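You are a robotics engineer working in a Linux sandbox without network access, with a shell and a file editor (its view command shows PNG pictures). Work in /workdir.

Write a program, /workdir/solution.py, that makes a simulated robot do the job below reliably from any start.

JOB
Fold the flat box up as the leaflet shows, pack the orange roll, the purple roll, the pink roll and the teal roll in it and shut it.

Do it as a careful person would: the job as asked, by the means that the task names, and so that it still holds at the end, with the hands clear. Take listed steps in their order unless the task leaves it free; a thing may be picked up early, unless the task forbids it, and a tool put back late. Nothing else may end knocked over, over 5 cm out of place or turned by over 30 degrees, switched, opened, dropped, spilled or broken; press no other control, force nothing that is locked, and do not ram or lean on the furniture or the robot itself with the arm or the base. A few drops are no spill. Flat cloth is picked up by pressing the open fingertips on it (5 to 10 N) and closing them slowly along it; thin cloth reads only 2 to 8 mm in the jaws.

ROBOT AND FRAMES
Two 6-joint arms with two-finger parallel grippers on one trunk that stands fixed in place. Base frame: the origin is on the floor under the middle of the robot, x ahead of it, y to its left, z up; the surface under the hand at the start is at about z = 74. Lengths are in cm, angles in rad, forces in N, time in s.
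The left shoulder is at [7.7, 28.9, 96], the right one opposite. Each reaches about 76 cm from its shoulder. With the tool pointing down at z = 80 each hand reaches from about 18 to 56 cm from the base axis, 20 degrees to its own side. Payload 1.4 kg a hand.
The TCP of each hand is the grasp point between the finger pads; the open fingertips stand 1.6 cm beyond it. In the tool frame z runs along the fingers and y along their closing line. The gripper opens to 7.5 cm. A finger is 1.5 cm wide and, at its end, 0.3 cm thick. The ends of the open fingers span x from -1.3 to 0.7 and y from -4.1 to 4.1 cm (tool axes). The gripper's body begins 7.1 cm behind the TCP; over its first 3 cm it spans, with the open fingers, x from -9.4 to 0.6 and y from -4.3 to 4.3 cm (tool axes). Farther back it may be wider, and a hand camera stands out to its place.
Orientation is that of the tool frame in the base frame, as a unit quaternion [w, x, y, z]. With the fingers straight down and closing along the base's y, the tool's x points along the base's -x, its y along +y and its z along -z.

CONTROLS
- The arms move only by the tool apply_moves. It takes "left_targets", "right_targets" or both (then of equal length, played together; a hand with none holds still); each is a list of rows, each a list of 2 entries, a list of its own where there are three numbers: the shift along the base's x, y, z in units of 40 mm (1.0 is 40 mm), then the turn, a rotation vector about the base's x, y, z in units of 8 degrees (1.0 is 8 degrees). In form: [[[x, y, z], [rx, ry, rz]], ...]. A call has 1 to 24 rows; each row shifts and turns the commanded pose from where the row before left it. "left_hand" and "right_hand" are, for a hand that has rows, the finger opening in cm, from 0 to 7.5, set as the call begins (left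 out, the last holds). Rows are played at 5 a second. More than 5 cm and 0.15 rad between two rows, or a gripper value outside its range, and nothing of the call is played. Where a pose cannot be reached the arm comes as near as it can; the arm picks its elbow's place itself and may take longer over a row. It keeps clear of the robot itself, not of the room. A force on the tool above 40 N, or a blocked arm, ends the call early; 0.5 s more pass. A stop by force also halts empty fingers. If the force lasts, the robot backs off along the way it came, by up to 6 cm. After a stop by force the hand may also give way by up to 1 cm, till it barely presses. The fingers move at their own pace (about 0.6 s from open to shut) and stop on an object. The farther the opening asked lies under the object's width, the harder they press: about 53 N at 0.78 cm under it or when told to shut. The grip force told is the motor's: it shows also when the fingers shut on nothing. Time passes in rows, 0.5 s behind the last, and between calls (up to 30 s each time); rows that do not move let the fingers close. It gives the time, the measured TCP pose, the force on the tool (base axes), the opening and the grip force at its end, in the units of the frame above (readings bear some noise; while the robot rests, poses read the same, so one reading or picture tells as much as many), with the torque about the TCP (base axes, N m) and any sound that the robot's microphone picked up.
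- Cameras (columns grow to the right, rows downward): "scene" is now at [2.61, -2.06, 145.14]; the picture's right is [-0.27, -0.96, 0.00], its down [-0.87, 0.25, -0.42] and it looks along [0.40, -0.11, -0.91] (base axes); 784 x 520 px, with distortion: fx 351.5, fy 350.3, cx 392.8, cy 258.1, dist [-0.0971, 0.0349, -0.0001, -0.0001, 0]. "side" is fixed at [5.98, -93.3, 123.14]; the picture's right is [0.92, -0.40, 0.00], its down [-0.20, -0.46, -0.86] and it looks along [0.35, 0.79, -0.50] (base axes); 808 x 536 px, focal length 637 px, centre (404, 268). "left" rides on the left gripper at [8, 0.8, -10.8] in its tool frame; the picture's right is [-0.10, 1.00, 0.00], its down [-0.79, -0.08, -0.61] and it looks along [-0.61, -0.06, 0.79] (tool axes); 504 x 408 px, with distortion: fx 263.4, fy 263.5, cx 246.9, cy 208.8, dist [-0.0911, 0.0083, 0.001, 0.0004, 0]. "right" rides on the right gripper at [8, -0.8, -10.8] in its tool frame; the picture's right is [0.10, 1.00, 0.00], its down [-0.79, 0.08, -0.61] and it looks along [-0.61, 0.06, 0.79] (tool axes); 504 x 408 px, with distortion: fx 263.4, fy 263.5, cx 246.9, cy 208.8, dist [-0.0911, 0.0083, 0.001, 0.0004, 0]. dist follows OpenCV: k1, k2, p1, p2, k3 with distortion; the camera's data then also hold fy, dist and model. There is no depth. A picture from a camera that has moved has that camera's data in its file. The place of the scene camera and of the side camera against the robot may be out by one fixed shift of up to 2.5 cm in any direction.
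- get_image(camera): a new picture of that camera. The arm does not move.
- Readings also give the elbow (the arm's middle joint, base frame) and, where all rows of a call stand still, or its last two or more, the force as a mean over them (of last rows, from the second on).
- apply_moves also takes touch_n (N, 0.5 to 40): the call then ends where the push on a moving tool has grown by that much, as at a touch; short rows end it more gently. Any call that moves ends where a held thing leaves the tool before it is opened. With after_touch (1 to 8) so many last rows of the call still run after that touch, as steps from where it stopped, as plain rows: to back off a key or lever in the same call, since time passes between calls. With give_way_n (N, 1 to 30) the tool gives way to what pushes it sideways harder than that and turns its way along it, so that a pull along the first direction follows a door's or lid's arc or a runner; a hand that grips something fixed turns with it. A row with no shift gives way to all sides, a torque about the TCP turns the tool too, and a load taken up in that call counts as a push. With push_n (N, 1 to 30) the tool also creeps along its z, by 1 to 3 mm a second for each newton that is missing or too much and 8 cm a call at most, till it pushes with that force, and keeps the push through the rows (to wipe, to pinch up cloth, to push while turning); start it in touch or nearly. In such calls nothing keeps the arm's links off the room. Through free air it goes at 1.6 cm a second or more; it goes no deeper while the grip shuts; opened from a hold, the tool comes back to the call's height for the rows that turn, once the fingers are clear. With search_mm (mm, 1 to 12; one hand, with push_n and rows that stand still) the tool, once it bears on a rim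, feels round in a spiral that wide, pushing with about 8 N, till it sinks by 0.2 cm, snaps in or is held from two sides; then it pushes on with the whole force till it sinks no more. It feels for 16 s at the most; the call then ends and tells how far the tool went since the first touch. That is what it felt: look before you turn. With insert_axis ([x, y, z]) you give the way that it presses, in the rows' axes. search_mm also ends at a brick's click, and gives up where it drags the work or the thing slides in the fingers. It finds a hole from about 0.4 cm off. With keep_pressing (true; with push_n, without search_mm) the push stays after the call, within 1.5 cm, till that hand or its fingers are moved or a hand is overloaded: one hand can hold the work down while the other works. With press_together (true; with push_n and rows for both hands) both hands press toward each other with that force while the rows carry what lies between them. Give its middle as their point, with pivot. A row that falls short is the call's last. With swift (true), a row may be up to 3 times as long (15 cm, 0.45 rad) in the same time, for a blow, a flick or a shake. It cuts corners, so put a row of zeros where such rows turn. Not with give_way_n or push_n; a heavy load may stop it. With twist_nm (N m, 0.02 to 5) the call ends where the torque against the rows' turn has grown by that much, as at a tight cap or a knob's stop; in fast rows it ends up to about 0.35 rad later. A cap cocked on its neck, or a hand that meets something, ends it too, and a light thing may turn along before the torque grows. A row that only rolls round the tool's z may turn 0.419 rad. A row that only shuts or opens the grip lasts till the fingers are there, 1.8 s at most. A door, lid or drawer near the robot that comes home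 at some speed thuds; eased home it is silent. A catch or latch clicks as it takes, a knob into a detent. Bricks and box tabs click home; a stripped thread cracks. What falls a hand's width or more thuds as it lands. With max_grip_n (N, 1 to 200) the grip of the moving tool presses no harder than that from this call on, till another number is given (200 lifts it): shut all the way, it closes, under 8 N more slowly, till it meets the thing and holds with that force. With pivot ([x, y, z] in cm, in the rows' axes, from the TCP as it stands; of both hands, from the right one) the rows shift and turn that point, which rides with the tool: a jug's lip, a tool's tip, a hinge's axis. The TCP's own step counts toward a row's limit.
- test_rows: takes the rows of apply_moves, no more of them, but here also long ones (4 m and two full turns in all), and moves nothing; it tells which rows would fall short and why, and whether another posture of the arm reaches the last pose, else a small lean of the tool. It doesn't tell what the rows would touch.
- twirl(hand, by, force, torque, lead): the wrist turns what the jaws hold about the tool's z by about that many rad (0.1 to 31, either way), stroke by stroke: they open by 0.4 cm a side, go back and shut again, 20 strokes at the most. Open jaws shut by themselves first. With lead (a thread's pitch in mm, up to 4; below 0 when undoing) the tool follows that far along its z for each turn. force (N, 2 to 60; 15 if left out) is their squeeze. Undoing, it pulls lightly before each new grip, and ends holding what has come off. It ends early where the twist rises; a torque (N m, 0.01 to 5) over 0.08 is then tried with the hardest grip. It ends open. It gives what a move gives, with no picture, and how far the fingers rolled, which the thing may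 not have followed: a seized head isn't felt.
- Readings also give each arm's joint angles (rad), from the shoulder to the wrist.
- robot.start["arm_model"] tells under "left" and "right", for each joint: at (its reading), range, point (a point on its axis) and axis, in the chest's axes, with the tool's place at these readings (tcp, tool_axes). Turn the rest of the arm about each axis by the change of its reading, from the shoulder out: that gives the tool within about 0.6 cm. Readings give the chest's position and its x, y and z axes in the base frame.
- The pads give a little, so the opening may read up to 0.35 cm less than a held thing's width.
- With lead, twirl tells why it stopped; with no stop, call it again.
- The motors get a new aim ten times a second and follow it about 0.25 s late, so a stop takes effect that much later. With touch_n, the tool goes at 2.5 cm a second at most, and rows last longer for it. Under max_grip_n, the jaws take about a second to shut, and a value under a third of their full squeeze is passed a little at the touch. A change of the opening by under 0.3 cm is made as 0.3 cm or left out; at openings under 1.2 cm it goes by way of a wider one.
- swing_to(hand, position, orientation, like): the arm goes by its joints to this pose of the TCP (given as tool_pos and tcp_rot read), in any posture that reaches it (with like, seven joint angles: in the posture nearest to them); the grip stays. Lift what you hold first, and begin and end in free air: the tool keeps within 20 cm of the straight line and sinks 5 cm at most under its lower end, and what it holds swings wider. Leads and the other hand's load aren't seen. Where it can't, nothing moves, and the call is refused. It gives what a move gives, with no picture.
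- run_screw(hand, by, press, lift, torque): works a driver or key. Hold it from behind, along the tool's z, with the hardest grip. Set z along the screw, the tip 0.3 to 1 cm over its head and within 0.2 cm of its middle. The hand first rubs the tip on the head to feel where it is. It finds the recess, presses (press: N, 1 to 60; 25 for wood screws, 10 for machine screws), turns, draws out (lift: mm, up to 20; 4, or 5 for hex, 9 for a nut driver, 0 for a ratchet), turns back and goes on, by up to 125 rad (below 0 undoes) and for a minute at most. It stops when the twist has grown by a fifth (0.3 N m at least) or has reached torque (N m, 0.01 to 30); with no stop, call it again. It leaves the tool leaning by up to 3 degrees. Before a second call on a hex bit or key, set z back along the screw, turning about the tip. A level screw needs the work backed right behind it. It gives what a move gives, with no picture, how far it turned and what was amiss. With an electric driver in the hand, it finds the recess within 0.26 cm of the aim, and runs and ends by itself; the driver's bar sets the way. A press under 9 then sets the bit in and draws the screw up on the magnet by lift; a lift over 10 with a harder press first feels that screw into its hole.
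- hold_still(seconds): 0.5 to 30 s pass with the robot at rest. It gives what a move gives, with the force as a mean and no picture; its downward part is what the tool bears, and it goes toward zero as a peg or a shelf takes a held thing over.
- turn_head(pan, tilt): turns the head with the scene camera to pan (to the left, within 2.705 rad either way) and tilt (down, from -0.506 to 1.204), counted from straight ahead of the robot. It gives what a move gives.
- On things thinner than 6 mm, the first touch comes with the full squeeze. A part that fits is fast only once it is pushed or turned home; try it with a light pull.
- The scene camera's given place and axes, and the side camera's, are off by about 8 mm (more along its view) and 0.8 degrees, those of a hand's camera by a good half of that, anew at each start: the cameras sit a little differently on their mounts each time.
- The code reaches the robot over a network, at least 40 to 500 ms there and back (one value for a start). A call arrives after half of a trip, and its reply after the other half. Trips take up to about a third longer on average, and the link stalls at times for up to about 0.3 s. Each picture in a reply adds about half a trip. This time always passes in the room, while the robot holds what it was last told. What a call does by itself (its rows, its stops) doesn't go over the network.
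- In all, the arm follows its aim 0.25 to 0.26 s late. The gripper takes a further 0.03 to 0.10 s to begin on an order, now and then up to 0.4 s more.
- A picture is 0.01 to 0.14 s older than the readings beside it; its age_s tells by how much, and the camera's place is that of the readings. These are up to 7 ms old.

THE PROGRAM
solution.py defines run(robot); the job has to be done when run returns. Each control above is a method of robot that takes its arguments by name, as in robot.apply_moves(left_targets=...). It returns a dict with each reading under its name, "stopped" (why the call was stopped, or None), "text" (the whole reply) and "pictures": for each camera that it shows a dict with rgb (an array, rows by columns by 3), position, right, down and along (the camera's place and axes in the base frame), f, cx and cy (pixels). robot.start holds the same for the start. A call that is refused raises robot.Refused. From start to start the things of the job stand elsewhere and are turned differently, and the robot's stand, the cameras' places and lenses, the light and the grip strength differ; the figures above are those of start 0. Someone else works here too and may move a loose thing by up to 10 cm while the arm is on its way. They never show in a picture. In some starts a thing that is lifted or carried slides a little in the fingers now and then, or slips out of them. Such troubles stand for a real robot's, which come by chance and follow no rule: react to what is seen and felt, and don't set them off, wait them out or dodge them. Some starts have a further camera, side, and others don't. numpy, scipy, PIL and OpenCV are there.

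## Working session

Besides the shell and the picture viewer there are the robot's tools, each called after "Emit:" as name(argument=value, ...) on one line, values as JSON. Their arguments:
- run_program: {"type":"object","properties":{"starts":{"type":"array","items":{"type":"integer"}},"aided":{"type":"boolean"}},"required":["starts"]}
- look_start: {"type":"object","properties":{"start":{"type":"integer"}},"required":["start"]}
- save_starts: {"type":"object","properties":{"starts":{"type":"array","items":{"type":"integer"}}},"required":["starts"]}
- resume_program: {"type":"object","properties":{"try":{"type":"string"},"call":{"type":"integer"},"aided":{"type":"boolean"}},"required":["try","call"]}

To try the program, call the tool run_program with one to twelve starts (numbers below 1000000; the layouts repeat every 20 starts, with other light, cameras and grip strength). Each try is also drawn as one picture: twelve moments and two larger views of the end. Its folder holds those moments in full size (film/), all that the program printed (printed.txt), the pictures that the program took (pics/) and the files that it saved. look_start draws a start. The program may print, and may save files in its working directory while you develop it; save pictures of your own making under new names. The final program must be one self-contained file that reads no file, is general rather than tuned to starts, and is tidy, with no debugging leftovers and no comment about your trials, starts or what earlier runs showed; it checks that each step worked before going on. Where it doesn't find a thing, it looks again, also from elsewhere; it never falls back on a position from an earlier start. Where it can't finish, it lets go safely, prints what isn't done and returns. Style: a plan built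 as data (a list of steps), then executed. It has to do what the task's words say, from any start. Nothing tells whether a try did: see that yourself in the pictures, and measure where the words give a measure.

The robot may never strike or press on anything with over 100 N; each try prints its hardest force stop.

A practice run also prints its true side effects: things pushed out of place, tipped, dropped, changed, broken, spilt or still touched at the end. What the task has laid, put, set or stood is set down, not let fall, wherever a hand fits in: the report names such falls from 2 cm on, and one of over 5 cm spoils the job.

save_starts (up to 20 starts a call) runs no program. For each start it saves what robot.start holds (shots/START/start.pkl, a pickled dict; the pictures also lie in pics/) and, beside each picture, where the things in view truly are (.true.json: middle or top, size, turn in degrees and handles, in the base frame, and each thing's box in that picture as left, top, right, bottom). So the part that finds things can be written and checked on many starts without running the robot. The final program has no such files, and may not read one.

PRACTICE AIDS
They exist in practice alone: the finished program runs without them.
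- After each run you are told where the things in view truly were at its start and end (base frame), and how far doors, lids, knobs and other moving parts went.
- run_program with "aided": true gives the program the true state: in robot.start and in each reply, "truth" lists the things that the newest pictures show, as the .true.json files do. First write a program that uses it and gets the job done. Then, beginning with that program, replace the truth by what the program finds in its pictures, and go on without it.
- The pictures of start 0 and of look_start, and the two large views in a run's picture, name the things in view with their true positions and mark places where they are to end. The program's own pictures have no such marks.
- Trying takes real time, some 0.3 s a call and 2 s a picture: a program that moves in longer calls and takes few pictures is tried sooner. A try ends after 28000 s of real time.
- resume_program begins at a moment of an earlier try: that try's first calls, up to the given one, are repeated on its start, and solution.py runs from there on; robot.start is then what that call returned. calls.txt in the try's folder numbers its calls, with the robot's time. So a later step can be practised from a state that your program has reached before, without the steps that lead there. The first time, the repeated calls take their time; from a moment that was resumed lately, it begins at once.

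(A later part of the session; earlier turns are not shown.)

View /workdir/v/m.png

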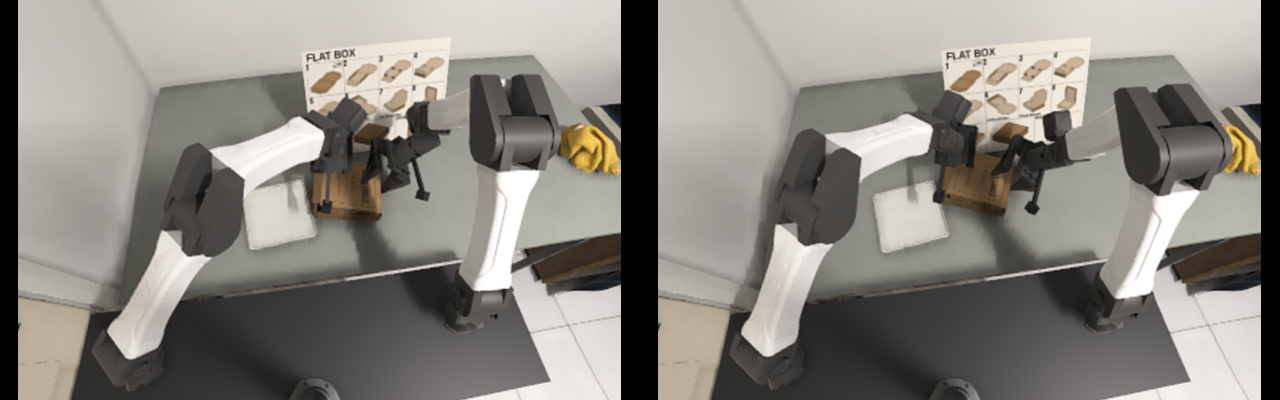

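```bash
cd /workdir; cat show.sh; W=200 ./show.sh 113_start48 1388 1442 | cut -c1-200
```

```text
#!/bin/bash
awk -v a=$2 -v b=$3 '$1!="#"{p=($1>=a && $1<=b)} p{print}' /workdir/runs/$1*/log.txt | sed -E 's/ T[-0-9,]+//g; s/stopped in row/row/; s/; the commanded.*//' | cut -c1-${W:-150}
1389 tuck_flap:2042 L4 e-0.2,-0.1,0.0 r0,0,0 F-5,4,-1 o5.0g0 | 
# 70 37 1.6 0 0
1390 go:2054 L5 e0.2,-0.5,0.4 r-1,-1,0 F5,-6,2 o5.0g0 R5 e-0.2,0.4,-0.4 r0,0,0 F2,-1,-2 o7.4g0 | lid69
# 70 52 1.8 1.5 0.7
1391 go:2054 L5 e-0.5,0.2,0.1 r1,0,0 F0,0,4 o5.0g1 R5 e-0.3,0.5,-0.3 r0,0,0 F0,0,-1 o7.4g1 | lid71 flap56
# 70 85 2 3.2 0.7
1392 go:2054 L5 e-0.6,0.5,-0.7 r1,1,0 F-2,5,2 o5.0g1 R5 e-0.3,0.5,-0.4 r0,0,0 F0,-3,-1 o7.4g1 | bw89 lid81 flap50
# 70 100 2 4.5 -0.3
1393 go:2054 L5 e-0.5,1.4,-0.3 r2,2,0 F-5,11,1 o5.0g3 R5 e-0.3,0.4,-0.4 r0,0,0 F1,-4,0 o7.4g1 | fbe89 nbe89 bw86 lid84
# 70 100 2 5.3 -0.9
1394 go:2054 L5 e0.1,1.0,0.2 r1,1,0 F-2,8,3 o5.0g4 R5 e-0.2,0.3,-0.4 r0,0,0 F2,-5,1 o7.4g1 | lid82
# 76 100 2 5.3 0.3
1395 go:2054 L5 e0.1,0.8,-0.2 r2,0,1 F5,2,2 o5.0g3 R5 e-0.2,0.3,-0.4 r0,0,0 F3,-4,0 o7.4g2 | lid89 flap41
# 81 100 2 5.3 1.3
1396 go:2054 L5 e0.6,0.8,0.7 r2,-2,1 F5,3,4 o5.0g2 R5 e-0.2,0.3,-0.5 r0,0,0 F2,-6,-1 o7.4g2 | bw86 lid91 flap27
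# 85 100 2 5.3 2.8
1397 go:2054 L5 e0.4,-2.2,1.9 r-5,-2,-1 F2,-1,2 o5.0g0 R5 e-0.2,0.5,-0.3 r0,0,0 F1,-2,-2 o7.4g1 | fwg88 flap21 B39.1,-16.3,-9.0
# 77 100 2 5.3 -0.7
1398 go:2054 L5 e0.0,-4.5,2.2 r-9,-2,-3 F-5,5,0 o5.0g0 R5 e-0.3,0.8,-0.2 r1,0,0 F1,-1,0 o7.4g0 | lid78 flap28 B39.1,-16.0,-9.0
# 70 100 2 6.0 -0.7
1399 go:2054 L5 e0.1,-3.9,1.1 r-8,-2,-2 F-5,6,1 o5.0g0 R5 e-0.3,0.8,-0.2 r1,0,0 F-1,-2,-2 o7.4g0 | bw85 lid76
# 70 100 2 6.8 0.3
1400 go:2054 L5 e0.1,-3.8,1.0 r-8,-1,-1 F-5,9,2 o5.0g0 R5 e-0.3,0.8,-0.2 r1,0,0 F1,-3,-2 o7.4g0 | 
# 76 100 2 6.8 2.3
1401 go:2054 L5 e0.5,-4.6,2.1 r-9,-3,-2 F5,-4,3 o5.0g0 R5 e-0.3,0.8,-0.2 r1,0,0 F1,-2,-2 o7.4g0 | lid81
# 81 100 2 6.8 3.3
1402 go:2054 L5 e0.4,-4.4,2.3 r-8,-3,-2 F5,-3,4 o5.0g0 R5 e-0.3,0.8,-0.3 r1,0,0 F1,-2,-3 o7.3g0 | bw86 lid86
# 85 100 2 6.8 4.8
1403 go:2054 L5 e0.3,-4.2,2.5 r-8,-3,-2 F3,-2,4 o5.0g0 R5 e-0.4,0.8,-0.3 r0,0,0 F0,-2,-3 o7.4g0 | lid89
# 77 100 2 6.8 1.3
1404 go:2054 L5 e-0.2,-3.5,0.9 r-7,-1,-2 F-4,6,1 o5.0g0 R5 e-0.3,0.9,-0.3 r1,0,0 F0,-2,-2 o7.4g0 | lid85
# 70 100 2 7.5 1.3
1405 go:2054 L5 e-0.3,-2.6,-0.2 r-5,0,-1 F-5,9,2 o5.0g0 R5 e-0.3,0.8,-0.3 r1,0,0 F0,-4,-2 o7.3g0 | lid82
# 70 100 2 8.3 1.4
1406 go:2054 L5 e0.0,-2.8,-0.1 r-6,-1,-1 F-1,6,2 o5.0g0 R5 e-0.3,0.9,-0.3 r1,0,0 F-1,-3,-2 o7.3g0 | 
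# 76 100 2 8.3 2.7
1407 go:2054 L5 e0.3,-3.6,1.2 r-7,-2,-1 F5,-1,4 o5.0g0 R5 e-0.4,0.8,-0.3 r1,0,0 F1,-3,-3 o7.3g0 | lid85
# 81 100 2 8.3 3.7
1408 go:2054 L5 e0.3,-3.7,1.9 r-7,-2,-2 F4,0,4 o5.0g0 R5 e-0.4,0.7,-0.4 r0,0,0 F1,-4,-4 o7.3g0 | lid87
# 85 100 2 8.3 5.2
1409 go:2054 L5 e0.2,-4.0,2.4 r-8,-3,-2 F3,0,5 o5.0g0 R5 e-0.4,0.6,-0.5 r0,0,0 F1,-4,-3 o7.3g0 | lid90
# 77 100 2 8.3 1.7
1410 go:2054 L5 e-0.2,-3.2,0.5 r-7,-1,-2 F-4,9,2 o5.0g0 R5 e-0.2,0.6,-0.5 r0,0,0 F0,-3,-2 o7.4g0 | lid86
# 70 37 1.6 0 0
1411 go:2054 L5 e-0.1,-0.5,0.1 r-1,0,0 F-2,4,-1 o6.0g0 R5 e-0.1,0.6,-0.3 r1,0,0 F1,0,0 o7.4g0 | bw84 lid78 flap30
1412 rise:864 L8 e-0.2,0.0,-0.1 r0,0,0 F-4,4,-3 o6.0g0 | bw82 lid69 flap32
1413 travel:929 L4 e0.1,0.0,0.6 r-1,0,0 F-3,2,0 o5.2g0 | 
# look left 102/118 0.5,-1.3,0.0 0.0,0.0,0.0 [649]
# 1414 tuck (20, -1) bw82/90 lid69/65 flap32/38 B39,-16,-9 d1.1,1.0,1.0
1415 tuck_flap:2042 L5 e0.0,-0.4,0.1 r0,0,0 F5,-4,0 o5.2g0 | lid71
1416 settle:842 L2 e0.0,-0.1,0.2 r-1,0,0 F4,-4,1 o5.2g0 | 
# 70 38 1.6 0 0
1417 go:2054 L5 e0.0,0.4,0.1 r0,0,0 F-5,4,0 o5.2g0 R5 e-0.1,0.6,-0.3 r1,0,0 F0,1,-1 o7.4g0 | bw84 lid77
# 70 53 1.8 1.5 0.2
1418 go:2054 L5 e-0.1,0.0,-0.3 r0,1,0 F-1,2,2 o5.2g0 R5 e-0.2,0.7,-0.3 r1,0,0 F0,1,0 o7.4g0 | lid79 flap39
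# 70 85 2 3.2 -0.3
1419 go:2054 L5 e0.2,-0.8,0.4 r-2,0,0 F2,2,3 o5.2g1 R5 e-0.2,0.8,-0.3 r1,0,0 F-1,-1,-1 o7.4g1 | bw85 lid82
# 70 100 2 4.5 0.4
1420 go:2054 L5 e-0.4,0.7,-0.6 r1,1,0 F-5,10,1 o4.9g2 R5 e-0.2,0.7,-0.3 r1,0,0 F1,-3,-2 o7.4g1 | lid85 B39.1,-16.0,-8.0
# 70 100 2 5.3 -0.5
1421 go:2054 L5 e-0.3,0.7,-0.4 r1,1,0 F-6,11,1 o4.9g2 R5 e-0.1,0.6,-0.3 r0,0,0 F1,-4,-1 o7.4g1 | 
# 76 100 2 5.3 -0.2
1422 go:2054 L5 e0.2,0.0,-0.1 r0,-1,0 F5,0,1 o4.9g3 R5 e-0.2,0.7,-0.3 r1,0,0 F1,-3,0 o7.4g2 | bw86 lid89
# 81 100 2 5.3 0.8
1423 go:2054 L5 e0.9,0.0,0.8 r0,-2,1 F4,1,3 o4.9g2 R5 e-0.2,0.7,-0.3 r1,0,0 F1,-3,-1 o7.4g2 | lid91 flap26
# 85 100 2 5.3 2.3
1424 go:2054 L5 e0.5,-2.6,1.9 r-5,-3,-1 F3,-1,3 o4.9g0 R5 e-0.2,0.8,-0.2 r1,0,0 F1,-1,-1 o7.4g1 | flap16
# 77 100 2 5.3 -1.2
1425 go:2054 L5 e0.6,-4.7,2.5 r-10,-3,-3 F-3,3,0 o4.9g0 R5 e-0.2,0.9,-0.1 r1,0,0 F1,-1,-1 o7.4g0 | bw85 lid79 flap28 B39.1,-15.8,-9.0
# 70 100 2 6.0 -1.2
1426 go:2054 L5 e0.3,-5.1,1.7 r-10,-2,-2 F-5,5,0 o4.9g0 R5 e-0.2,1.1,0.0 r2,0,0 F1,-1,-1 o7.4g0 | bw84 lid73 B39.1,-15.5,-9.0
# 70 100 2 6.8 -0.2
1427 go:2054 L5 e0.3,-5.2,1.6 r-10,-2,-2 F-3,5,2 o4.9g0 R5 e-0.2,1.1,0.0 r2,0,0 F2,-2,-2 o7.4g0 | 
# 76 100 2 6.8 1.8
1428 go:2054 L5 e-0.2,-4.6,1.2 r-9,-1,-2 F3,-4,1 o4.9g0 R5 e-0.3,1.3,0.0 r2,0,0 F0,1,-2 o7.4g0 | bw87 lid84 B39.1,-15.4,-8.0
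# 81 100 2 6.8 2.8
1429 go:2054 L5 e-0.1,-4.7,2.0 r-9,-2,-3 F4,-3,3 o4.9g0 R5 e-0.2,1.3,0.0 r2,0,0 F2,-2,-2 o7.4g0 | lid86
# 85 100 2 6.8 4.3
1430 go:2054 L5 e-0.1,-4.8,2.6 r-9,-2,-3 F3,-2,3 o4.9g1 R5 e-0.1,1.2,0.0 r2,0,0 F1,0,-4 o7.4g0 | lid88
# 77 100 2 6.8 0.8
1431 go:2054 L5 e-0.5,-4.1,0.8 r-8,-1,-2 F-4,5,0 o4.9g0 R5 e-0.2,1.5,0.2 r3,0,0 F1,-1,-1 o7.4g0 | bw89 lid82
# 70 100 2 7.5 0.8
1432 go:2054 L5 e-0.7,-3.2,-0.2 r-6,1,-1 F-6,8,1 o4.9g0 R5 e-0.2,1.5,0.1 r3,0,0 F0,-2,-1 o7.4g0 | bw88 lid80
# 70 100 2 8.3 0.8
1433 go:2054 L5 e-0.6,-3.3,-0.1 r-6,1,-1 F-4,8,1 o4.9g0 R5 e-0.1,1.4,0.1 r3,0,0 F1,-3,-1 o7.4g0 | 
# 76 100 2 8.3 2.0
1434 go:2054 L5 e-0.5,-4.2,0.5 r-8,-1,-2 F3,-2,0 o4.9g0 R5 e-0.2,1.5,0.1 r3,0,0 F1,-2,0 o7.4g0 | lid86
# 81 100 2 8.3 3.0
1435 go:2054 L5 e-0.5,-4.3,1.1 r-8,-1,-3 F4,-3,0 o4.9g0 R5 e-0.2,1.5,0.2 r3,0,0 F1,-3,0 o7.4g0 | lid89 flap27
# 85 100 2 8.3 4.5
1436 go:2054 L5 e-0.5,-4.4,2.1 r-8,-1,-3 F3,-2,4 o4.9g0 R5 e-0.2,1.5,0.2 r3,0,0 F1,-3,-1 o7.4g1 | flap23
# 77 100 2 8.3 1.0
1437 go:2054 L5 e-1.0,-3.9,0.1 r-7,1,-2 F-4,6,0 o4.9g0 R5 e0.0,1.5,0.2 r3,0,0 F0,-2,-1 o7.4g0 | lid87 flap28
# 70 38 1.6 0 0
1438 go:2054 L5 e-0.3,-0.1,0.1 r0,0,0 F-6,5,-2 o6.0g0 R5 e0.0,0.8,-0.2 r1,0,-1 F-1,0,-1 o7.4g0 | bw84 lid77 flap30 B39.2,-15.1,-8.0
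1439 rise:864 L8 e-0.4,0.3,-0.2 r1,1,0 F-2,2,-2 o6.0g0 | bw81 lid67
1440 travel:929 L4 e-0.2,0.2,-0.3 r0,0,0 F0,0,2 o5.2g0 | 
# look left 127/160 -0.1,-0.5,0.0 0.0,0.2,-0.6 [643, 616]
# 1441 tuck (20, -1) B39,-15,-8 d1.0,1.1,1.4
1442 tuck_flap:2042 L5 e0.0,-0.5,0.2 r-1,-1,0 F5,-5,0 o5.2g0 | bw83 lid70
```

```bash
cd /workdir; grep -n "tuck\|shut" runs/113_start57/notes.txt | cut -c1-200; grep -n "tuck\|shut" runs/116_start98/notes.txt | cut -c1-200;  cat devbot.py | head -120
```

```text
160:== 20 shut the lid call 1258
161:shut (-20, 1) [0.  9.5 2.6] [-0.2 -0.6 -0.7]
162:1288 tuck (10, -1) bw91/90 lid63/60 flap49/57 B42,-9,6 d-0.1,-0.1,0.5
163:1304 tuck (10, -1) bw82/90 lid68/57 flap59/88 B43,-6,11 d-0.7,0.4,1.0
164:1332 tuck (10, -1) lid76/73 flap69/66 B45,-8,6 d-1.4,0.5,0.4
165:1350 tuck (10, -1) lid74/66 flap69/88 B45,-8,6 d-0.6,0.4,0.3
168:shut (-10, 1) [3.  9.5 2.6] [-0.  -0.7 -0.7]
169:1376 tuck (10, -1) lid76/71 flap69/69 B46,-6,-7 d-0.4,0.3,1.5
170:1402 tuck (10, -1) flap55/55 B45,-6,-7 d-0.8,0.4,0.4
171:1426 tuck (10, -1) lid72/64 flap69/69 B45,-6,-5 d-0.4,0.5,1.1
172:1454 tuck (10, -1) flap57/57 B45,-6,-6 d-0.8,0.6,1.0
175:shut (-10, 1) [-3.   9.5  2.6] [ 0.2 -0.6 -0.7]
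176:1480 tuck (10, -1) bw85/90 lid77/68 flap57/62 B45,-6,-6 d-0.3,0.6,1.6
177:1507 tuck (10, -1) lid78/73 flap69/60 B46,-6,-9 d-0.5,0.5,1.1
178:1535 tuck (10, -1) lid76/70 flap55/53 B45,-6,-13 d-0.7,0.5,-0.1
179:1563 tuck (10, -1) B44,-6,-13 d-0.5,0.4,0.9
199:== 20 shut the lid call 1702
200:shut (-10, 1) [-3.   9.5  2.6] [ 0.  -0.7 -0.7]
201:1730 tuck (20, -1) bw91/90 lid62/62 B41,-12,-6 d-0.5,-0.8,-1.4
202:1747 tuck (20, -1) bw87/90 lid95/90 flap84/58 B42,-12,-8 d-1.1,-0.3,-2.4
203:1755 shut bw87/87 lid95/94 flap84/85 B42,-12,-7 d-0.7,-0.9,-1.8

# ======== dev harness
import pickle,glob,sys,traceback
np.set_printoptions(precision=2,suppress=True,linewidth=200)
TRUE={'left side':'far side','right side':'near side','left front ear':'far front ear','right front ear':'near front ear','left back ear':'far back ear','right back ear':'near back ear','left lid wing':'far wing','right lid wing':'near wing','lid flap':'flap'}
class Api:
    def __init__(s,r): s.r=r; s.start=r.start; s.T={}; s.n=0; s.t=r.start['time_s']; s.see(r.start); s.ex=None; s.keys=set()
    def see(s,o):
        s.fresh=set()
        for t in o.get('truth') or []:
            n=t['name'].replace('flat box ',''); n=TRUE.get(n,n); s.T[n]=t; s.fresh.add(n)
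    def __getattr__(s,name):
        if name=='Refused': return s.r.Refused
        def f(**k):
            s.k=k; o=getattr(s.r,name)(**k); s.n+=1; s.see(o); s.t=o.get('time_s',s.t); s.o=o
            if o.get('stopped'): note('STOP',s.n,o['stopped'][:110])
            ex=[l for l in o['text'].split('\n') if l.split(':')[0] not in o and l.strip()] if name=='apply_moves' else s.ex
            if ex and ex!=s.ex: note('TEXT',s.n,[l[:200] for l in ex[:3]])
            s.ex=ex
            for key in o:
                if key not in s.start and key not in('stopped','text','truth','heard','taken') and 'stop' not in key and 'mean' not in key and 'allow' not in key and (key not in s.keys or 'reach' in key): s.keys.add(key); note('KEY',s.n,key,str(o[key])[:200])
            if o.get('heard'): note('HEARD',s.n,o['heard'])
            return o
        return f
HIST={}
def save(r,tag=''):
    st=dict(arms={h:{k:v for k,v in a.__dict__.items() if k!='first_view'} for h,a in r.arms.items()},box=r.box and (r.box.place,r.box.angles),rest={k:v for k,v in r.__dict__.items() if k not in('api','arms','box','seen','bracing','carrying')},bracing=r.bracing and r.bracing.name,n=r.api.n,T=r.api.T)
    HIST[r.api.t]=pickle.dumps(st); pickle.dump(HIST,open('state.pkl','wb'))
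def boot(robot):
    if robot.start['time_s']==0: r=Robot(Api(robot))
    else:
        r=Robot.__new__(Robot); r.api=Api(robot); r.arms={h:Arm.__new__(Arm) for h in HANDS}
        H=min((pickle.load(open(f,'rb')) for f in glob.glob(f'/workdir/runs/{RESUME}*/state.pkl')),key=lambda H:min(abs(t-robot.start['time_s']) for t in H)); HIST.update({t:v for t,v in H.items() if t<=robot.start['time_s']+.7})
        st=pickle.loads(HIST[max(HIST)]); assert abs(max(HIST)-robot.start['time_s'])<1.5,(max(HIST),robot.start['time_s'])
        for h,a in st['arms'].items(): r.arms[h].__dict__.update({'unsure':False,'first_view':View(pickle.load(open('/workdir/shots/0/start.pkl','rb'))['pictures'][h]),**a})
        r.clicks=0; r.carrying=None; r.brink=25; r.wary=0; r.box=st['box'] and Box(*st['box']); r.__dict__.update(st['rest']); r.bracing=r.arms.get(st.get('bracing')); r.api.n=st['n']; r.api.T={**st['T'],**r.api.T}
    globals()["CUR"]=r; return r
def truebox(r):
    T=r.api.T; b=T['flat box']
    return Box([*b['centre'][:2],(b['yaw']+360)%360-180],{n:T[n]['now'] if n in T else 0. for n in NAMES[1:]})
def say(r,tag,arm=None,parts=(),extra=''):
    T=r.api.T; out=f'{r.api.n} {tag}:'
    if arm:
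        p,R=arm.now; g=arm.pose(arm.goal)
        out+=f' dp{((p-g[0])@r.box.R).round(1)} dr{(np.degrees(rotation_vector(R@g[1].T))@r.box.R).round(0)} F{(arm.felt[:3]@r.box.R).round(0)} o{arm.opening:.2f} g{arm.squeeze:.0f}'
    out+=' | '+' '.join(f"{n}={T[n]['now']:.0f}{'' if n in r.api.fresh else '*'}/{r.box.angles[n]:.0f}" for n in parts if n in T)
    if 'flat box' in T: b=truebox(r); out+=f" B{b.place[:2]}{b.place[2]:.0f}/{r.box.place.round(1)}"
    print(out,extra)
def looked(r,camera,fit,tries):
    if globals().get('MOCK'): return
    trace('look',camera,f'{fit.agree}/{fit.count}',V(fit.change[:3]),V(np.degrees(fit.change[3:])),[round(t[0]) for t in tries]); snap(r,fit)
    if 'flat box' in r.api.T:
        d={k:v for k,v in fit.view.__dict__.items() if k not in('brown','light','rgb')}
        pickle.dump((d,fit.box.place,fit.box.angles,truebox(r).angles,r.api.fresh),open(f'look_{r.api.n:04d}.pkl','wb'))
SAID={}
def check(r,tag):
    if 'flat box' in r.api.T and r.box and not globals().get('MOCK'):
        t=truebox(r); now={n:f'{t.angles[n]:.0f}/{r.box.angles[n]:.0f}' for n in SHORT}
        ch=[n for n in SHORT if np.abs(np.array([t.angles[n],r.box.angles[n]])-SAID.get(n,0)).max()>2.5]; SAID.update({n:np.array([t.angles[n],r.box.angles[n]]) for n in ch})
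        note(r.api.n,tag,*(SHORT[n]+now[n] for n in ch),'B'+V(t.place,0),'d'+V(t.place-r.box.place))
    else: note(r.api.n,tag,r.box and V(r.box.place,0))
SHORT={'far side':'fs','near side':'ns','far front ear':'ffe','near front ear':'nfe','far back ear':'fbe','near back ear':'nbe','front wall':'fw','wall top':'wt','inner wall':'iw','back wall':'bw','lid':'lid','far wing':'fwg','near wing':'nwg','flap':'flap'}
_take=Robot.take; LAST={}
def V(v,d=1): return ','.join(f'{x:.{d}f}'.replace('-0.0','0.0') if d else str(int(round(x))) for x in v)
def take(r,reply):
    _take(r,reply); api=r.api; fr=[f for f in traceback.extract_stack()[:-1] if f.name not in('play','move','<module>')][-1]
    out=f'{api.n} {fr.name}:{fr.lineno}'; B=r.box.R if r.box else np.eye(3)
    for h,a in r.arms.items():
        if h+'_targets' in api.k or api.k.get('hand')==h:
            p,R=a.now; g=a.pose(a.goal)
            out+=f' {h[0].upper()}{len(api.k.get(h+"_targets",[]))} e{V((p+TIP*R[:,2]-g[0]-TIP*g[1][:,2])@B)} r{V(np.degrees(rotation_vector(R@g[1].T))@B,0)} F{V(a.felt[:3]@B,0)} T{V(a.felt[3:]@B,0)} o{a.opening:.1f}g{a.squeeze:.0f}'
            d=np.linalg.norm(a.told[0]-a.reading[0])
            if d>6: out+=f' d{d:.0f}/{np.linalg.norm(rotation_vector(a.told[1]@a.reading[1].T)):.2f}/{np.abs(a.joints(*a.told)-a.joints(*a.reading)).max():.2f}'
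    ch=[n for n in SHORT if n in api.T and abs(api.T[n]['now']-LAST.get(n,0))>.9]; LAST.update({n:api.T[n]['now'] for n in ch})
    out+=' | '+' '.join(f'{SHORT[n]}{LAST[n]:.0f}' for n in ch)
    if 'flat box' in api.T:
        b=np.r_[truebox(r).place,api.T['flat box']['centre'][2]-74.1]
        if np.abs((b-LAST.get('b',0))*[1,1,.3,1.5]).max()>.25: out+=' B'+V(b[:3+(b[3]>.15)]); LAST['b']=b
    open('log.txt','a').write(out+'\n'); return reply
Robot.take=take
def note(*a): print(*a,file=open('notes.txt','a')); print('#',*a,file=open('log.txt','a'))
def snap(r,fit,name=None):
    view,box=fit.view,fit.box
    s=1.3; im=cv2.resize(view.rgb[:,:,::-1],None,fx=s,fy=s); P,N,O=card_edges(view,box)
    if len(P):
        off,ok=edge_offsets(view,P,N,3)
        for u,o,k in zip(view.project(P),off,ok): cv2.circle(im,tuple(int(v) for v in (u+.5)*s),1,(0,255,0) if k and abs(o)<1.5 else (0,0,255),-1)
    cv2.imwrite(f'fit_{r.api.n:04d}{name or ""}.jpg',im)
def trace(*a): print('#',*a,file=open('log.txt','a'))
TT={}
def T1(cut,roll,total=None,slipped=0):
    r,arm=cut.robot,cut.arm
    if 'flat box' not in r.api.T: TT['o'].append(f'| {roll:.0f}:{total} o{arm.opening:.2f} g{arm.squeeze:.0f} F{arm.felt[2]:.0f}'); return
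    t=truebox(r); d=(t.place-TT.setdefault('b',t.place))[:2]
    TT['o'].append(f'| {roll:.0f}:{"+".join("%.0f"%t.angles[n] for n in cut.chain)} o{arm.opening:.1f} g{arm.squeeze:.0f} F{arm.felt[:3]@cut.out:.0f},{arm.felt[2]:.0f}'+(f' c{arm.felt[3:]@cut.axis/max(arm.felt[2],5):.0f}' if total is None else '')+(f' b{d@cut.out[:2]:.1f}' if np.abs(d).max()>.15 else ''))
def T0(cut,roll,S): TT.clear(); TT['o']=[f'S{S}']; T1(cut,roll)
def T2(cut,reached): note('FOLD',SHORT[cut.chain[-1]],f'{cut.rests.sum():.0f}>{reached:.0f}','est %.0f'%sum(cut.robot.box.angles[n] for n in cut.chain),'rest',*("%.0f"%truebox(cut.robot).angles[n] for n in cut.chain if 'flat box' in cut.robot.api.T),*TT['o'])
```

```bash
cd /workdir; export OMP_NUM_THREADS=1 OPENBLAS_NUM_THREADS=1; sed -n 1,175p src/a_geom.py; W=200 ./show.sh 116_start98 1730 1747
```

```text
import contextlib
import copy
import itertools

import cv2
import numpy as np
from scipy.spatial.transform import Rotation

# ---------------------------------------------------------------- geometry
# Lengths are in cm. Hinge angles and leans are in degrees, joint angles in radians.

TABLE = 74.0
X, Y, UP = np.eye(3)
HANDS = ("left", "right")


class Failed(Exception):
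    """A step did not work."""


def vec(*values):
    return np.array(values, float)


def unit(v):
    return v / (np.linalg.norm(v, axis=-1, keepdims=True) + 1e-12)


def sin(degrees):
    return np.sin(np.radians(degrees))


def cos(degrees):
    return np.cos(np.radians(degrees))


def turn(axis, degrees):
    return cv2.Rodrigues(np.asarray(axis, float) * np.radians(degrees))[0]


def rotation_vector(R):
    return Rotation.from_matrix(R).as_rotvec()


def about(k, radians):
    """Rotations about base axis k, for an array of angles."""
    i, j = (k + 1) % 3, (k + 2) % 3
    R = np.zeros(np.shape(radians) + (3, 3))
    R[..., k, k] = 1
    R[..., i, i] = R[..., j, j] = np.cos(radians)
    R[..., j, i] = np.sin(radians)
    R[..., i, j] = -R[..., j, i]
    return R


def between(a, b, t):
    """The pose a share t of the way from pose a to pose b."""
    return a[0] + (b[0] - a[0]) * t, cv2.Rodrigues(rotation_vector(b[1] @ a[1].T) * t)[0] @ a[1]


# ---------------------------------------------------------------- the arms' shape

SHOULDER, UPPER_ARM, FOREARM, WRIST = vec(2, 0, 0), vec(0, 0, 26.4), vec(24.5, 0, 6), vec(7.4, 0, 0)
WRIST_TO_TCP = vec(4.4, 0, 16.63)
TOOL_AT_ZERO = np.array([[0, 0, 1.0], [0, 1, 0], [-1, 0, 0]])
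LOWEST = vec(-2.58, -1.536, -1.536, -1.536, -1.536, -2.059)
HIGHEST = vec(2.58, 2.059, 1.483, 1.536, 1.536, 2.059)
STRETCHED = vec(0, 0, .52, 0, 0, 0)     # plans keep this far from the lowest angles, where the elbow is straight
TIP = 1.8
WIDE = 7.4

# Balls (x, y, z, radius; tool axes) that cover a finger, counted from its pad, and the rest of the hand.
FINGER_BALLS = np.array([(x, y, z, r) for xs, y, z, r in (
    ((0,), .2, 1.0, .8), ((-.3, -1.6), .3, -.3, 1.0), ((-.4, -2.1, -3.5), .5, -2.0, 1.25),
    ((-.6, -3, -5.2), .9, -3.9, 1.5), ((-.7, -3.2, -5.7, -8), 1.2, -5.9, 1.7)) for x in xs])
HAND_BALLS = np.array([(x, y, -8.3, 2.4) for x in (-1.4, -4.4, -7.4) for y in (-2.4, 2.4)]
                      + [(-4.4, 0, z, 3.3) for z in (-10.5, -13.5, -16.5)]
                      + [(1, 0, -12.3, 1.5), (3.5, 0, -12.3, 1.5), (6, 0, -12.3, 1.5), (8.6, 0, -12.1, 2.4)])
LINK_RADII = vec(4.2, 4.2, 4.2, 4.2, 4.2, 4.2, 4.2, 4.2, 4.6, 5.4, 4.4)
UPPER_BALLS = slice(2 * len(FINGER_BALLS), 2 * len(FINGER_BALLS) + 4)


class Linkage:
    """Kinematics of one arm. Joints are counted from the pose with the upper arm up and the hand ahead."""

    def __init__(self, base):
        self.base = base

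    def frames(self, q):
        """Joint places, joint axes and the tool's pose."""
        yaw = about(2, q[..., 0])
        upper, fore, pitch = (yaw @ about(1, q[..., 1:n].sum(-1)) for n in (2, 3, 4))
        R = pitch @ about(2, q[..., 4]) @ about(0, q[..., 5]) @ TOOL_AT_ZERO
        shoulder = self.base + yaw @ SHOULDER
        elbow = shoulder + upper @ UPPER_ARM
        bend = elbow + fore @ FOREARM
        wrist = bend + pitch @ WRIST
        places = np.stack([self.base + 0 * wrist, shoulder, elbow, bend, wrist, wrist], -2)
        axes = np.stack([yaw[..., 2], yaw[..., 1], yaw[..., 1], yaw[..., 1], pitch[..., 2], R[..., 2]], -2)
        return places, axes, wrist + R @ WRIST_TO_TCP, R

    def pose(self, q):
        return self.frames(q)[2:]

    def jacobian(self, q, point=None):
        places, axes, p, _ = self.frames(q)
        return np.vstack([np.cross(axes, (p if point is None else point) - places).T, axes.T])

    def joints(self, p, R):
        """The joints for a pose; beyond its length the arm is stretched toward it."""
        w = p - R @ WRIST_TO_TCP - self.base
        yaw = np.arctan2(w[..., 1], w[..., 0])
        M = about(2, -yaw) @ R @ TOOL_AT_ZERO.T
        pitch = np.arctan2(-M[..., 2, 0], M[..., 0, 0])
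        out = np.hypot(w[..., 0], w[..., 1]) - SHOULDER[0] - WRIST[0] * np.cos(pitch)
        up = w[..., 2] + WRIST[0] * np.sin(pitch)
        a, b = UPPER_ARM[2], np.linalg.norm(FOREARM)
        c = (out ** 2 + up ** 2 - a * a - b * b) / (2 * a * b)
        bend = np.arccos(np.clip(c, -1, .99))
        shoulder = np.arctan2(out, up) - np.arctan2(b * np.sin(bend), a + b * np.cos(bend))
        elbow = bend - np.arctan2(FOREARM[0], FOREARM[2])
        return np.stack([yaw, shoulder, elbow, pitch - shoulder - elbow,
                         np.arcsin(np.clip(M[..., 1, 0], -1, 1)), np.arctan2(-M[..., 1, 2], M[..., 1, 1])], -1)

    def balls(self, q, opening):
        """Centres and radii of balls that cover the arm: the fingers first, the camera last."""
        places, axes, p, R = self.frames(q)
        shoulder, elbow, bend, wrist = (places[..., k, :] for k in (1, 2, 3, 4))
        crook = elbow + about(2, q[..., 0]) @ about(1, q[..., 1] + q[..., 2]) @ vec(3, 0, 5.5)
        links = [shoulder + (elbow - shoulder) * t for t in (0, .25, .5, .75, 1)]
        links += [crook + (bend - crook) * t for t in (0, .25, .5, .75, 1)] + [wrist + 6.8 * axes[..., 4, :]]
        finger = FINGER_BALLS + [0, opening / 2, 0, 0]
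        hand = np.vstack([finger, finger * [1, -1, 1, 1], HAND_BALLS])
        on_hand = p[..., None, :] + hand[:, :3] @ np.swapaxes(R, -1, -2)
        n = 2 * len(finger)
        centres = np.concatenate([on_hand[..., :n, :], np.stack(links, -2), on_hand[..., n:, :]], -2)
        return centres, np.r_[hand[:n, 3], LINK_RADII, hand[n:, 3]]


# ---------------------------------------------------------------- the box's shape
# Box axes: the origin is in the middle of the base, on the table; y points to the front wall,
# x to the side that is called far.

HALF = 0.15


def mirrored(outline):
    return [(-x, y) for x, y in outline[::-1]]


SIDE = [(8.15, -8.3), (12.07, -8.3), (12.07, 8.3), (8.15, 8.3)]
FRONT_EAR = [(8.38, 8.3), (11.9, 8.3), (11.9, 11.45), (10.95, 13.3), (8.38, 13.3)]
BACK_EAR = [(8.38, -12.9), (10.95, -12.9), (11.9, -11.1), (11.9, -8.3), (8.38, -8.3)]
WING = [(7.7, -28.25), (10.8, -27.05), (10.8, -16.5), (10.3, -15.4), (9.4, -14.3), (8.5, -13.6), (7.7, -13.25)]
SLOTS = [[(x, 7.85), (x + 3.6, 7.85), (x + 3.6, 8.2), (x, 8.2)] for x in (-6.3, 2.7)]

# Each panel on the flat blank: its parent, the middle of its crease, the way it points from there,
# its outline (counter-clockwise) and which sides of that outline are cut edges.
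PANELS = {
    "base": (None, None, None, [(-8.15, -8.66), (8.15, -8.66), (8.15, 8.67), (-8.15, 8.67)], ()),
    "far side": ("base", (8.15, 0), X, SIDE, (1,)),
    "near side": ("base", (-8.15, 0), -X, mirrored(SIDE), (1,)),
    "far front ear": ("far side", (10.15, 8.3), Y, FRONT_EAR, (1, 2, 3, 4)),
    "near front ear": ("near side", (-10.15, 8.3), Y, mirrored(FRONT_EAR), (0, 1, 2, 4)),
    "far back ear": ("far side", (10.15, -8.3), -Y, BACK_EAR, (0, 1, 2, 4)),
    "near back ear": ("near side", (-10.15, -8.3), -Y, mirrored(BACK_EAR), (1, 2, 3, 4)),
    "front wall": ("base", (0, 8.67), Y, [(-8.2, 8.67), (8.2, 8.67), (8.2, 12.56), (-8.2, 12.56)], (1, 3)),
    "wall top": ("front wall", (0, 12.56), Y, [(-7.85, 12.56), (7.85, 12.56), (7.85, 13.24), (-7.85, 13.24)], (1, 3)),
    "inner wall": ("wall top", (0, 13.24), Y, [(-7.85, 13.24), (7.85, 13.24), (7.55, 16.95), (-7.55, 16.95)], (1, 2, 3)),
    "back wall": ("base", (0, -8.66), -Y, [(-8.15, -12.58), (8.15, -12.58), (8.15, -8.66), (-8.15, -8.66)], (1, 3)),
    "lid": ("back wall", (0, -12.58), -Y, [(-7.7, -28.85), (7.7, -28.85), (7.7, -12.58), (-7.7, -12.58)], ()),
    "far wing": ("lid", (7.7, -21.5), X, WING, (0, 1, 2, 3, 4, 5)),
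    "near wing": ("lid", (-7.7, -21.5), -X, mirrored(WING), (0, 1, 2, 3, 4, 5)),
    "flap": ("lid", (0, -28.85), -Y, [(-6.05, -31.95), (6.05, -31.95), (7.2, -28.85), (-7.2, -28.85)], (0, 1, 3)),
}
1731 tuck_flap:2070 L4 e-0.4,0.5,-0.2 r0,1,0 F-5,5,0 o5.0g0 | 
1732 settle:847 L2 e0.1,-0.1,0.1 r0,0,0 F-5,5,-1 o5.0g0 | 
# 70 58 1.6 0 0
1733 go:2082 L5 e0.3,-0.4,0.5 r-1,-1,0 F-1,1,2 o5.0g0 R5 e-0.6,-0.1,-0.8 r0,1,0 F-1,0,0 o7.4g0 | lid67
# 70 68 1.9 0.8 0.8
1734 go:2082 L5 e0.6,-0.1,-0.1 r0,-1,0 F5,-3,1 o5.0g1 R5 e-0.6,-0.1,-0.8 r0,1,0 F1,0,-1 o7.4g0 | lid73 flap58
# 70 78 2 1.8 0.7
1735 go:2082 L5 e0.3,-0.1,-0.1 r0,0,0 F3,-2,1 o5.0g2 R5 e-0.6,-0.1,-0.8 r0,1,0 F0,-1,1 o7.4g0 | bw88 lid75 flap69
# 70 88 2 2.8 0.5
1736 go:2082 L5 e-0.1,0.5,-0.2 r1,1,0 F-5,8,0 o5.0g0 R5 e-0.6,-0.1,-0.8 r0,1,0 F0,-2,1 o7.4g1 | fbe89 nbe89 bw84 lid77 flap75 B41.4,-12.4,-7.0
# 70 100 2 3.5 0.2
1737 go:2082 L5 e0.2,0.5,0.0 r1,0,0 F-2,8,2 o5.0g2 R5 e-0.6,-0.1,-0.8 r0,1,0 F-1,-2,1 o7.4g1 | flap94
# 70 100 2 4.3 0.2
1738 go:2082 L5 e0.2,0.2,0.0 r1,0,0 F-2,7,1 o5.0g2 R5 e-0.6,-0.1,-0.8 r0,1,0 F-2,-2,1 o7.4g1 | flap98
# 76 100 2 4.3 1.2
1739 go:2082 L5 e0.8,0.0,0.0 r1,-1,0 F6,1,2 o5.0g2 R5 e-0.6,-0.2,-0.8 r0,1,0 F-2,-4,2 o7.4g1 | bw85 lid83 nwg88 flap100
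# 82 100 2 4.3 2.7
1740 go:2082 L5 e0.7,0.0,-0.4 r1,-1,0 F5,1,2 o5.0g3 R5 e-0.6,-0.1,-0.8 r0,1,0 F-1,-2,1 o7.4g1 | lid90 flap98
# 85 100 1.1 4.3 3.7
1741 go:2082 L5 e0.2,0.4,-0.8 r1,0,0 F-4,8,3 o5.0g4 R5 e-0.6,-0.1,-0.8 r0,1,0 F-2,-3,2 o7.4g1 | bw86 lid92 flap87 B41.5,-12.5,-8.0
# 88 90 -0.1 0 6
1742 go:2082 L5 e0.3,-0.3,-0.9 r-1,0,-1 F-2,2,5 o5.0g0 R5 e-0.5,-0.3,-0.9 r0,1,0 F1,1,1 o7.4g0 | lid95 flap84
# 88 90 -0.1 0 9
1743 go:2082 L5 e0.2,-0.3,-1.0 r0,0,-1 F-3,2,8 o5.0g0 R5 e-0.5,-0.3,-0.9 r0,1,0 F-1,-1,1 o7.4g0 | fbe90 nbe90
# 88 90 -0.1 0 1
1744 go:2082 L5 e0.3,-0.4,-0.8 r0,0,0 F-3,2,1 o5.0g0 R5 e-0.5,-0.3,-0.9 r0,1,0 F-1,0,1 o7.4g0 | 
1745 rise:874 L7 e0.5,-0.4,0.0 r-1,-1,0 F0,0,-2 o5.0g0 | 
1746 travel:939 L4 e0.2,-0.2,0.0 r-1,-1,0 F5,-5,2 o5.0g0 | fwg88
# look left 146/168 -1.0,0.5,0.0 0.1,0.2,1.0 [591]
# 1747 tuck (20, -1) bw87/90 lid95/90 flap84/58 B42,-12,-8 d-1.1,-0.3,-2.4
```

```bash
cd /workdir; sed -n 175,290p src/a_geom.py; cat src/d_fold.py; cat src/b_where.py
```

```text
}
NAMES = list(PANELS)


def family(name):
    """A panel and all that hang on it."""
    return [name] + [n for child in NAMES if PANELS[child][0] == name for n in family(child)]


def panel_planes():
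    """Each panel as the planes (normal, offset) round it, its two faces first, and which of them are cut."""
    planes, cut = np.zeros((len(NAMES), 9, 4)), np.zeros((len(NAMES), 9), bool)
    planes[:] = (0, 0, 1, HALF)
    planes[:, 1] = (0, 0, -1, HALF)
    for k, name in enumerate(NAMES):
        outline = np.array(PANELS[name][3])
        along = unit(np.roll(outline, -1, 0) - outline)
        normal = np.c_[along[:, 1], -along[:, 0]]
        planes[k, 2:2 + len(outline)] = np.c_[normal, np.zeros(len(outline)), (normal * outline).sum(1)]
        cut[k, [2 + i for i in PANELS[name][4]]] = True
    return planes, cut


def edge_points(step=0.4):
    """Points on both rims of all edges but the tabs', with their tangents and their panels' numbers."""
    edges = [(k, PANELS[n][3], i) for k, n in enumerate(NAMES) for i in range(len(PANELS[n][3]))]
    edges += [(0, slot[::-1], i) for slot in SLOTS for i in (0, 2)]
    points, tangents, owners = [], [], []
    for k, outline, i in edges:
        a, b = vec(*outline[i], 0), vec(*outline[(i + 1) % len(outline)], 0)
        length = np.linalg.norm(b - a)
        count = max(1, int((length - .4) / step))
        for t in (np.arange(count) + .5) / count * (length - .4) + .2:
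            point = a + unit(b - a) * t
            for z in () if point[1] > 16.9 and 2.6 < abs(point[0]) < 6.4 else (HALF, -HALF):
                points.append(point + UP * z)
                tangents.append(unit(b - a))
                owners.append(k)
    return np.array(points), np.array(tangents), np.array(owners)


def outline_points(corners):
    corners = np.pad(corners, ((0, 0), (0, 1)))
    return np.linspace(corners, np.roll(corners, -1, 0), 4, endpoint=False, axis=1).reshape(-1, 3)


OUTLINES = {name: outline_points(PANELS[name][3]) for name in NAMES}
PLANES, CUT = panel_planes()
EDGE_POINTS, EDGE_TANGENTS, EDGE_OWNERS = edge_points()


class Box:
    """Where the box lies (x, y, heading) and how far each crease is folded."""

    def __init__(self, place, angles=None):
        self.place = np.array(place, float)
        self.angles = dict(angles or {name: 0.0 for name in NAMES[1:]})
        self.R = turn(UP, self.place[2])
        self.origin = vec(*self.place[:2], TABLE)
        frames = {"base": (self.R, self.origin + UP * HALF)}
        for name in NAMES[1:]:
            parent, crease, way = PANELS[name][:3]
            R, shift = frames[parent]
            Q, crease = turn(np.cross(way, UP), self.angles[name]), vec(*crease, 0)
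            frames[name] = R @ Q, shift + R @ (crease - Q @ crease)
        self.turns, self.shifts = (np.array([frames[n][i] for n in NAMES]) for i in (0, 1))

    def folded(self, changes):
        return Box(self.place, {**self.angles, **changes})

    def at(self, point):
        """A point in box axes, in the base frame."""
        return self.origin + np.asarray(point, float) @ self.R.T

    def local(self, place):
        """A place on the table, in box axes."""
        return (place[:2] - self.place[:2]) @ self.R[:2, :2]

    def on(self, name, point):
        """A point of a panel, given as on the flat blank, in the base frame."""
        k = NAMES.index(name)
        return self.shifts[k] + np.asarray(point, float) @ self.turns[k].T

    def crease(self, name):
        """The middle and the axis of a panel's crease."""
        _, middle, way = PANELS[name][:3]
        return self.on(name, vec(*middle, 0)), self.turns[NAMES.index(name)] @ np.cross(way, UP)

    def planes(self):
        normals = PLANES[..., :3] @ self.turns.transpose(0, 2, 1)
        return normals, PLANES[..., 3] + (normals * self.shifts[:, None]).sum(-1)

    def distances(self, points):
        """About how far points are from each panel."""
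        normals, offsets = self.planes()
        out = (points @ normals.reshape(-1, 3).T).reshape(points.shape[:-1] + offsets.shape) - offsets
        return np.hypot(np.maximum(out[..., :2].max(-1), 0), np.maximum(out[..., 2:].max(-1), 0))

    def cast(self, eye, rays):
        """What rays meet (0 nothing, 1 a cut edge, 2 a face of the card) and how far away."""
        normals, offsets = self.planes()
        slope = (rays @ normals.reshape(-1, 3).T).reshape((-1,) + offsets.shape) + 1e-12
        t = (offsets - normals @ eye) / slope
        entry = np.where(slope < 0, t, -np.inf)
        depth = entry.max(-1)
        depth[(depth > np.where(slope > 0, t, np.inf).min(-1)) | (depth < 0)] = np.inf
        rows, first = np.arange(len(rays)), depth.argmin(1)
        depth, plane = depth[rows, first], entry[rows, first].argmax(1)
        kind = np.where(np.isinf(depth), 0, np.where(CUT[first, plane], 1, 2))
        spot = (eye + rays * np.where(kind > 0, depth, 0)[:, None] - self.origin) @ self.R
        for slot in SLOTS:
            kind[(first == 0) & ((spot[:, :2] > slot[0]) & (spot[:, :2] < slot[2])).all(1)] = 1
        return kind, depth


# ---------------------------------------------------------------- placing a hand

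def tool(line, roll=0, lean=0, flip=1):
    """Fingers down and closing along the level way line. roll lifts the finger on that side,
    lean swings the fingers to the left of line, and flip = -1 puts the camera on the other side."""
    y = line * flip
    return turn(np.cross(line, UP), roll) @ turn(line, lean) @ np.c_[np.cross(UP, y), y, -UP]


def placed(point, R, tip=(0, 0, TIP)):
    """The pose that brings a point of the tool to a point in the room."""
    return point - R @ np.asarray(tip, float), R


def lifted(pose, by):
    return pose[0] + UP * by, pose[1]


def carried(pose, before, after, name):
    """Where a pose gets to that rides on a panel."""
    k = NAMES.index(name)
    Q = after.turns[k] @ before.turns[k].T
    return after.shifts[k] + (pose[0] - before.shifts[k]) @ Q.T, Q @ pose[1]


def joints_of(arm, poses):
    return arm.joints(np.array([p for p, _ in poses]), np.array([R for _, R in poses]))


def merit(robot, arm, poses, opening=WIDE, **options):
    """How well the arm takes all these poses: negative if one is out of reach or not clear."""
    q = joints_of(arm, poses)
    margin = arm.margin(q).min()
    if margin < 0 or np.abs(np.diff(q[:, 5])).max(initial=0) > 2.5:
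        return margin - 9
    return min(margin * 10 - .4, robot.clearance(arm, q, opening, **{"touching": NAMES, **options}).min())


def best_of(options, rate):
    """The highest rating, and the option that has it. Plans are rated so that 1 is good and 0 is impossible."""
    return max(((rate(option), option) for option in options), key=lambda pair: pair[0], default=(0, None))


# ---------------------------------------------------------------- finding the things on the table

ROLL_RADIUS, ROLL_CORE, ROLL_HEIGHT, ROLL_FLOOR = 2.7, 1.3, 2.2, TABLE + .3


def find_roll(view, colour, floor=ROLL_FLOOR):
    """The middle of a roll that lies flat at this height; None if it is not seen."""
    mask = tinted(colours(view), colour).astype(np.uint8)
    _, _, stats, middles = cv2.connectedComponentsWithStats(cv2.morphologyEx(mask, cv2.MORPH_CLOSE, np.ones((3, 3))))
    mask = cv2.GaussianBlur(mask.astype(np.float32), (0, 0), 1)
    ring = np.array([turn(UP, angle) @ X for angle in range(0, 360, 8)])
    best = .4, None
    for i in 1 + np.argsort(-stats[1:, 4])[:4]:
        middle = view.on_plane(middles[i], floor + 1.8)[0] - 1.8 * UP
        if stats[i, 4] < 40 or not 10 < middle[0] < 80 or abs(middle[1]) > 80:
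            continue
        for step, count, band in ((.25, 10, .45), (.06, 5, .25)):
            rim = ROLL_RADIUS * ring + ROLL_HEIGHT * UP * (ring @ (view.eye - middle) < ROLL_RADIUS)[:, None]
            shifts = np.stack(np.meshgrid(*[np.arange(-count, count + 1) * step] * 2, 0), -1).reshape(-1, 3)
            inside, outside = (sample(mask, view.project((middle + shifts)[:, None] + rim + k * band * ring)) for k in (-1, 1))
            scores = (inside - outside).mean(1)
            middle = middle + shifts[scores.argmax()]
        best = max(best, (scores.max(), middle[:2]), key=lambda pair: pair[0])
    return best[1]


# Ways a roll may rest: how far and which way it is tipped, and the height of what it rests on.
RESTS = [(0, 0, 0), (0, 0, ROLL_HEIGHT)] + [(tilt, heading, 0) for tilt in (25, 45, 90) for heading in range(0, 360 // (1 + tilt // 90), 15)]


def roll_pose(view, colour):
    """The middle and the axis of a roll that may also stand, lean or lie on others; None if it is not seen."""
    mask = tinted(colours(view), colour).astype(np.uint8)
    _, labels, stats, _ = cv2.connectedComponentsWithStats(cv2.morphologyEx(mask, cv2.MORPH_CLOSE, np.ones((3, 3))))
    circle = np.array([turn(UP, angle) @ X for angle in range(0, 360, 15)])
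    best = .64, None
    for i in 1 + np.argsort(-stats[1:, 4])[:3]:
        blob = (labels == i) & (mask > 0)
        moments = cv2.moments(cv2.convexHull(np.argwhere(labels == i)[:, ::-1].astype(np.int32)))
        for tilt, heading, floor in RESTS if moments["m00"] > 60 else ():
            R = turn(UP, heading) @ turn(Y, tilt)
            height = ROLL_FLOOR + floor + ROLL_RADIUS * sin(tilt) + ROLL_HEIGHT / 2 * cos(tilt)
            middle = view.on_plane(vec(moments["m10"], moments["m01"]) / moments["m00"], height)[0]
            ring, face = circle @ R.T, R[:, 2] * ROLL_HEIGHT / 2 * np.sign(R[:, 2] @ (view.eye - middle))
            body, core = (np.int32(16 * view.project(middle + points)) for points in
                          (np.vstack([ROLL_RADIUS * ring + face, ROLL_RADIUS * ring - face]), ROLL_CORE * ring + face))
            drawn = cv2.fillConvexPoly(np.zeros_like(mask), cv2.convexHull(body), 1, shift=4)
            drawn = cv2.fillConvexPoly(drawn, core, 0, shift=4) > 0
            if 10 < middle[0] < 80 and abs(middle[1]) < 80:
                overlap = np.count_nonzero(drawn & blob) / np.count_nonzero(drawn | blob) + .03 * (tilt == floor == 0)
                best = max(best, (overlap, (middle, R[:, 2])), key=lambda pair: pair[0])
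    trace("pose", best)
    return best[1]


CELL = .5
MAP = np.stack(np.meshgrid(np.arange(10, 90, CELL), np.arange(-90, 50, CELL), TABLE, indexing="ij"), -1)[:, :, 0]
HIDDEN = MAP[..., 0] < 20       # the robot's own plate hides this much of the table


def from_above(view, image):
    """An image of the scene camera as a map of the table's plane."""
    return sample(image.astype(np.float32), view.project(MAP))


def best_match(evidence, shapes, headings):
    """Where a stencil gathers most evidence, and what share of the best possible. shapes gives its weighted outlines at a heading."""
    best, half = (-np.inf, None), 70
    for heading in headings:
        stencil = np.zeros((2 * half + 1,) * 2, np.float32)
        for weight, outline in shapes(heading):
            cv2.fillPoly(stencil, [np.int32((outline[:, 1::-1] / CELL + half) * 16)], weight, shift=4)
        scores = cv2.filter2D(np.float32(evidence), -1, stencil, borderType=cv2.BORDER_CONSTANT) / np.abs(stencil).sum()
        cell = np.unravel_index(scores.argmax(), scores.shape)
        best = max(best, (scores[cell], vec(*MAP[cell][:2], heading)), key=lambda pair: pair[0])
    return best


def find_box(view, known=None):
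    """The flat blank, or the box in a known shape and near a known place; None if it is not seen."""
    def shapes(heading):
        box = Box((*(known.place[:2] if known else (0, 0)), heading), known and known.angles)
        for name in NAMES:
            corners = box.on(name, OUTLINES[name]) - view.eye
            yield 1, view.eye + corners * (TABLE - view.eye[2]) / corners[:, 2:] - box.origin

    evidence = (2 * from_above(view, tinted(colours(view), "card")) - 1) * ~HIDDEN
    share, place = best_match(evidence, shapes, known.place[2] + np.arange(-44, 45, 2) if known else np.arange(-180, 180, 2))
    return Box(place, known and known.angles) if share > .3 else None


def find_leaflet(view):
    """The middle of the leaflet's foot and the level way that it faces; None if it is not seen."""
    def shapes(heading):
        for weight, front, half in ((-1, -4, 25), (1, 0, 21.5)):
            corners = [(front, -half, 0), (front, half, 0), (7, half + 1, 0), (7, -half - 1, 0)]
            yield weight, np.array(corners) @ turn(UP, heading).T

    hsv = colours(view)
    bright = cv2.morphologyEx(from_above(view, hsv[..., 2]), cv2.MORPH_CLOSE, np.ones((3, 3)))
    bright = np.clip(8 * np.log(bright / np.median(bright[30:110, 60:240]) + .01) - 1.3, -1, 1)
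    cream = cv2.blur(from_above(view, (np.abs(hsv[..., 0] - 45) < 35) & (hsv[..., 1] > .04)), (3, 3))
    evidence = np.minimum(bright, 2 * cream - .6) * (1 - from_above(view, tinted(hsv, "card"))) * ~HIDDEN
    share, place = best_match(evidence, shapes, np.arange(-40, 41, 2))
    return (vec(*place[:2], TABLE), -turn(UP, place[2]) @ X) if share > .2 else None
```

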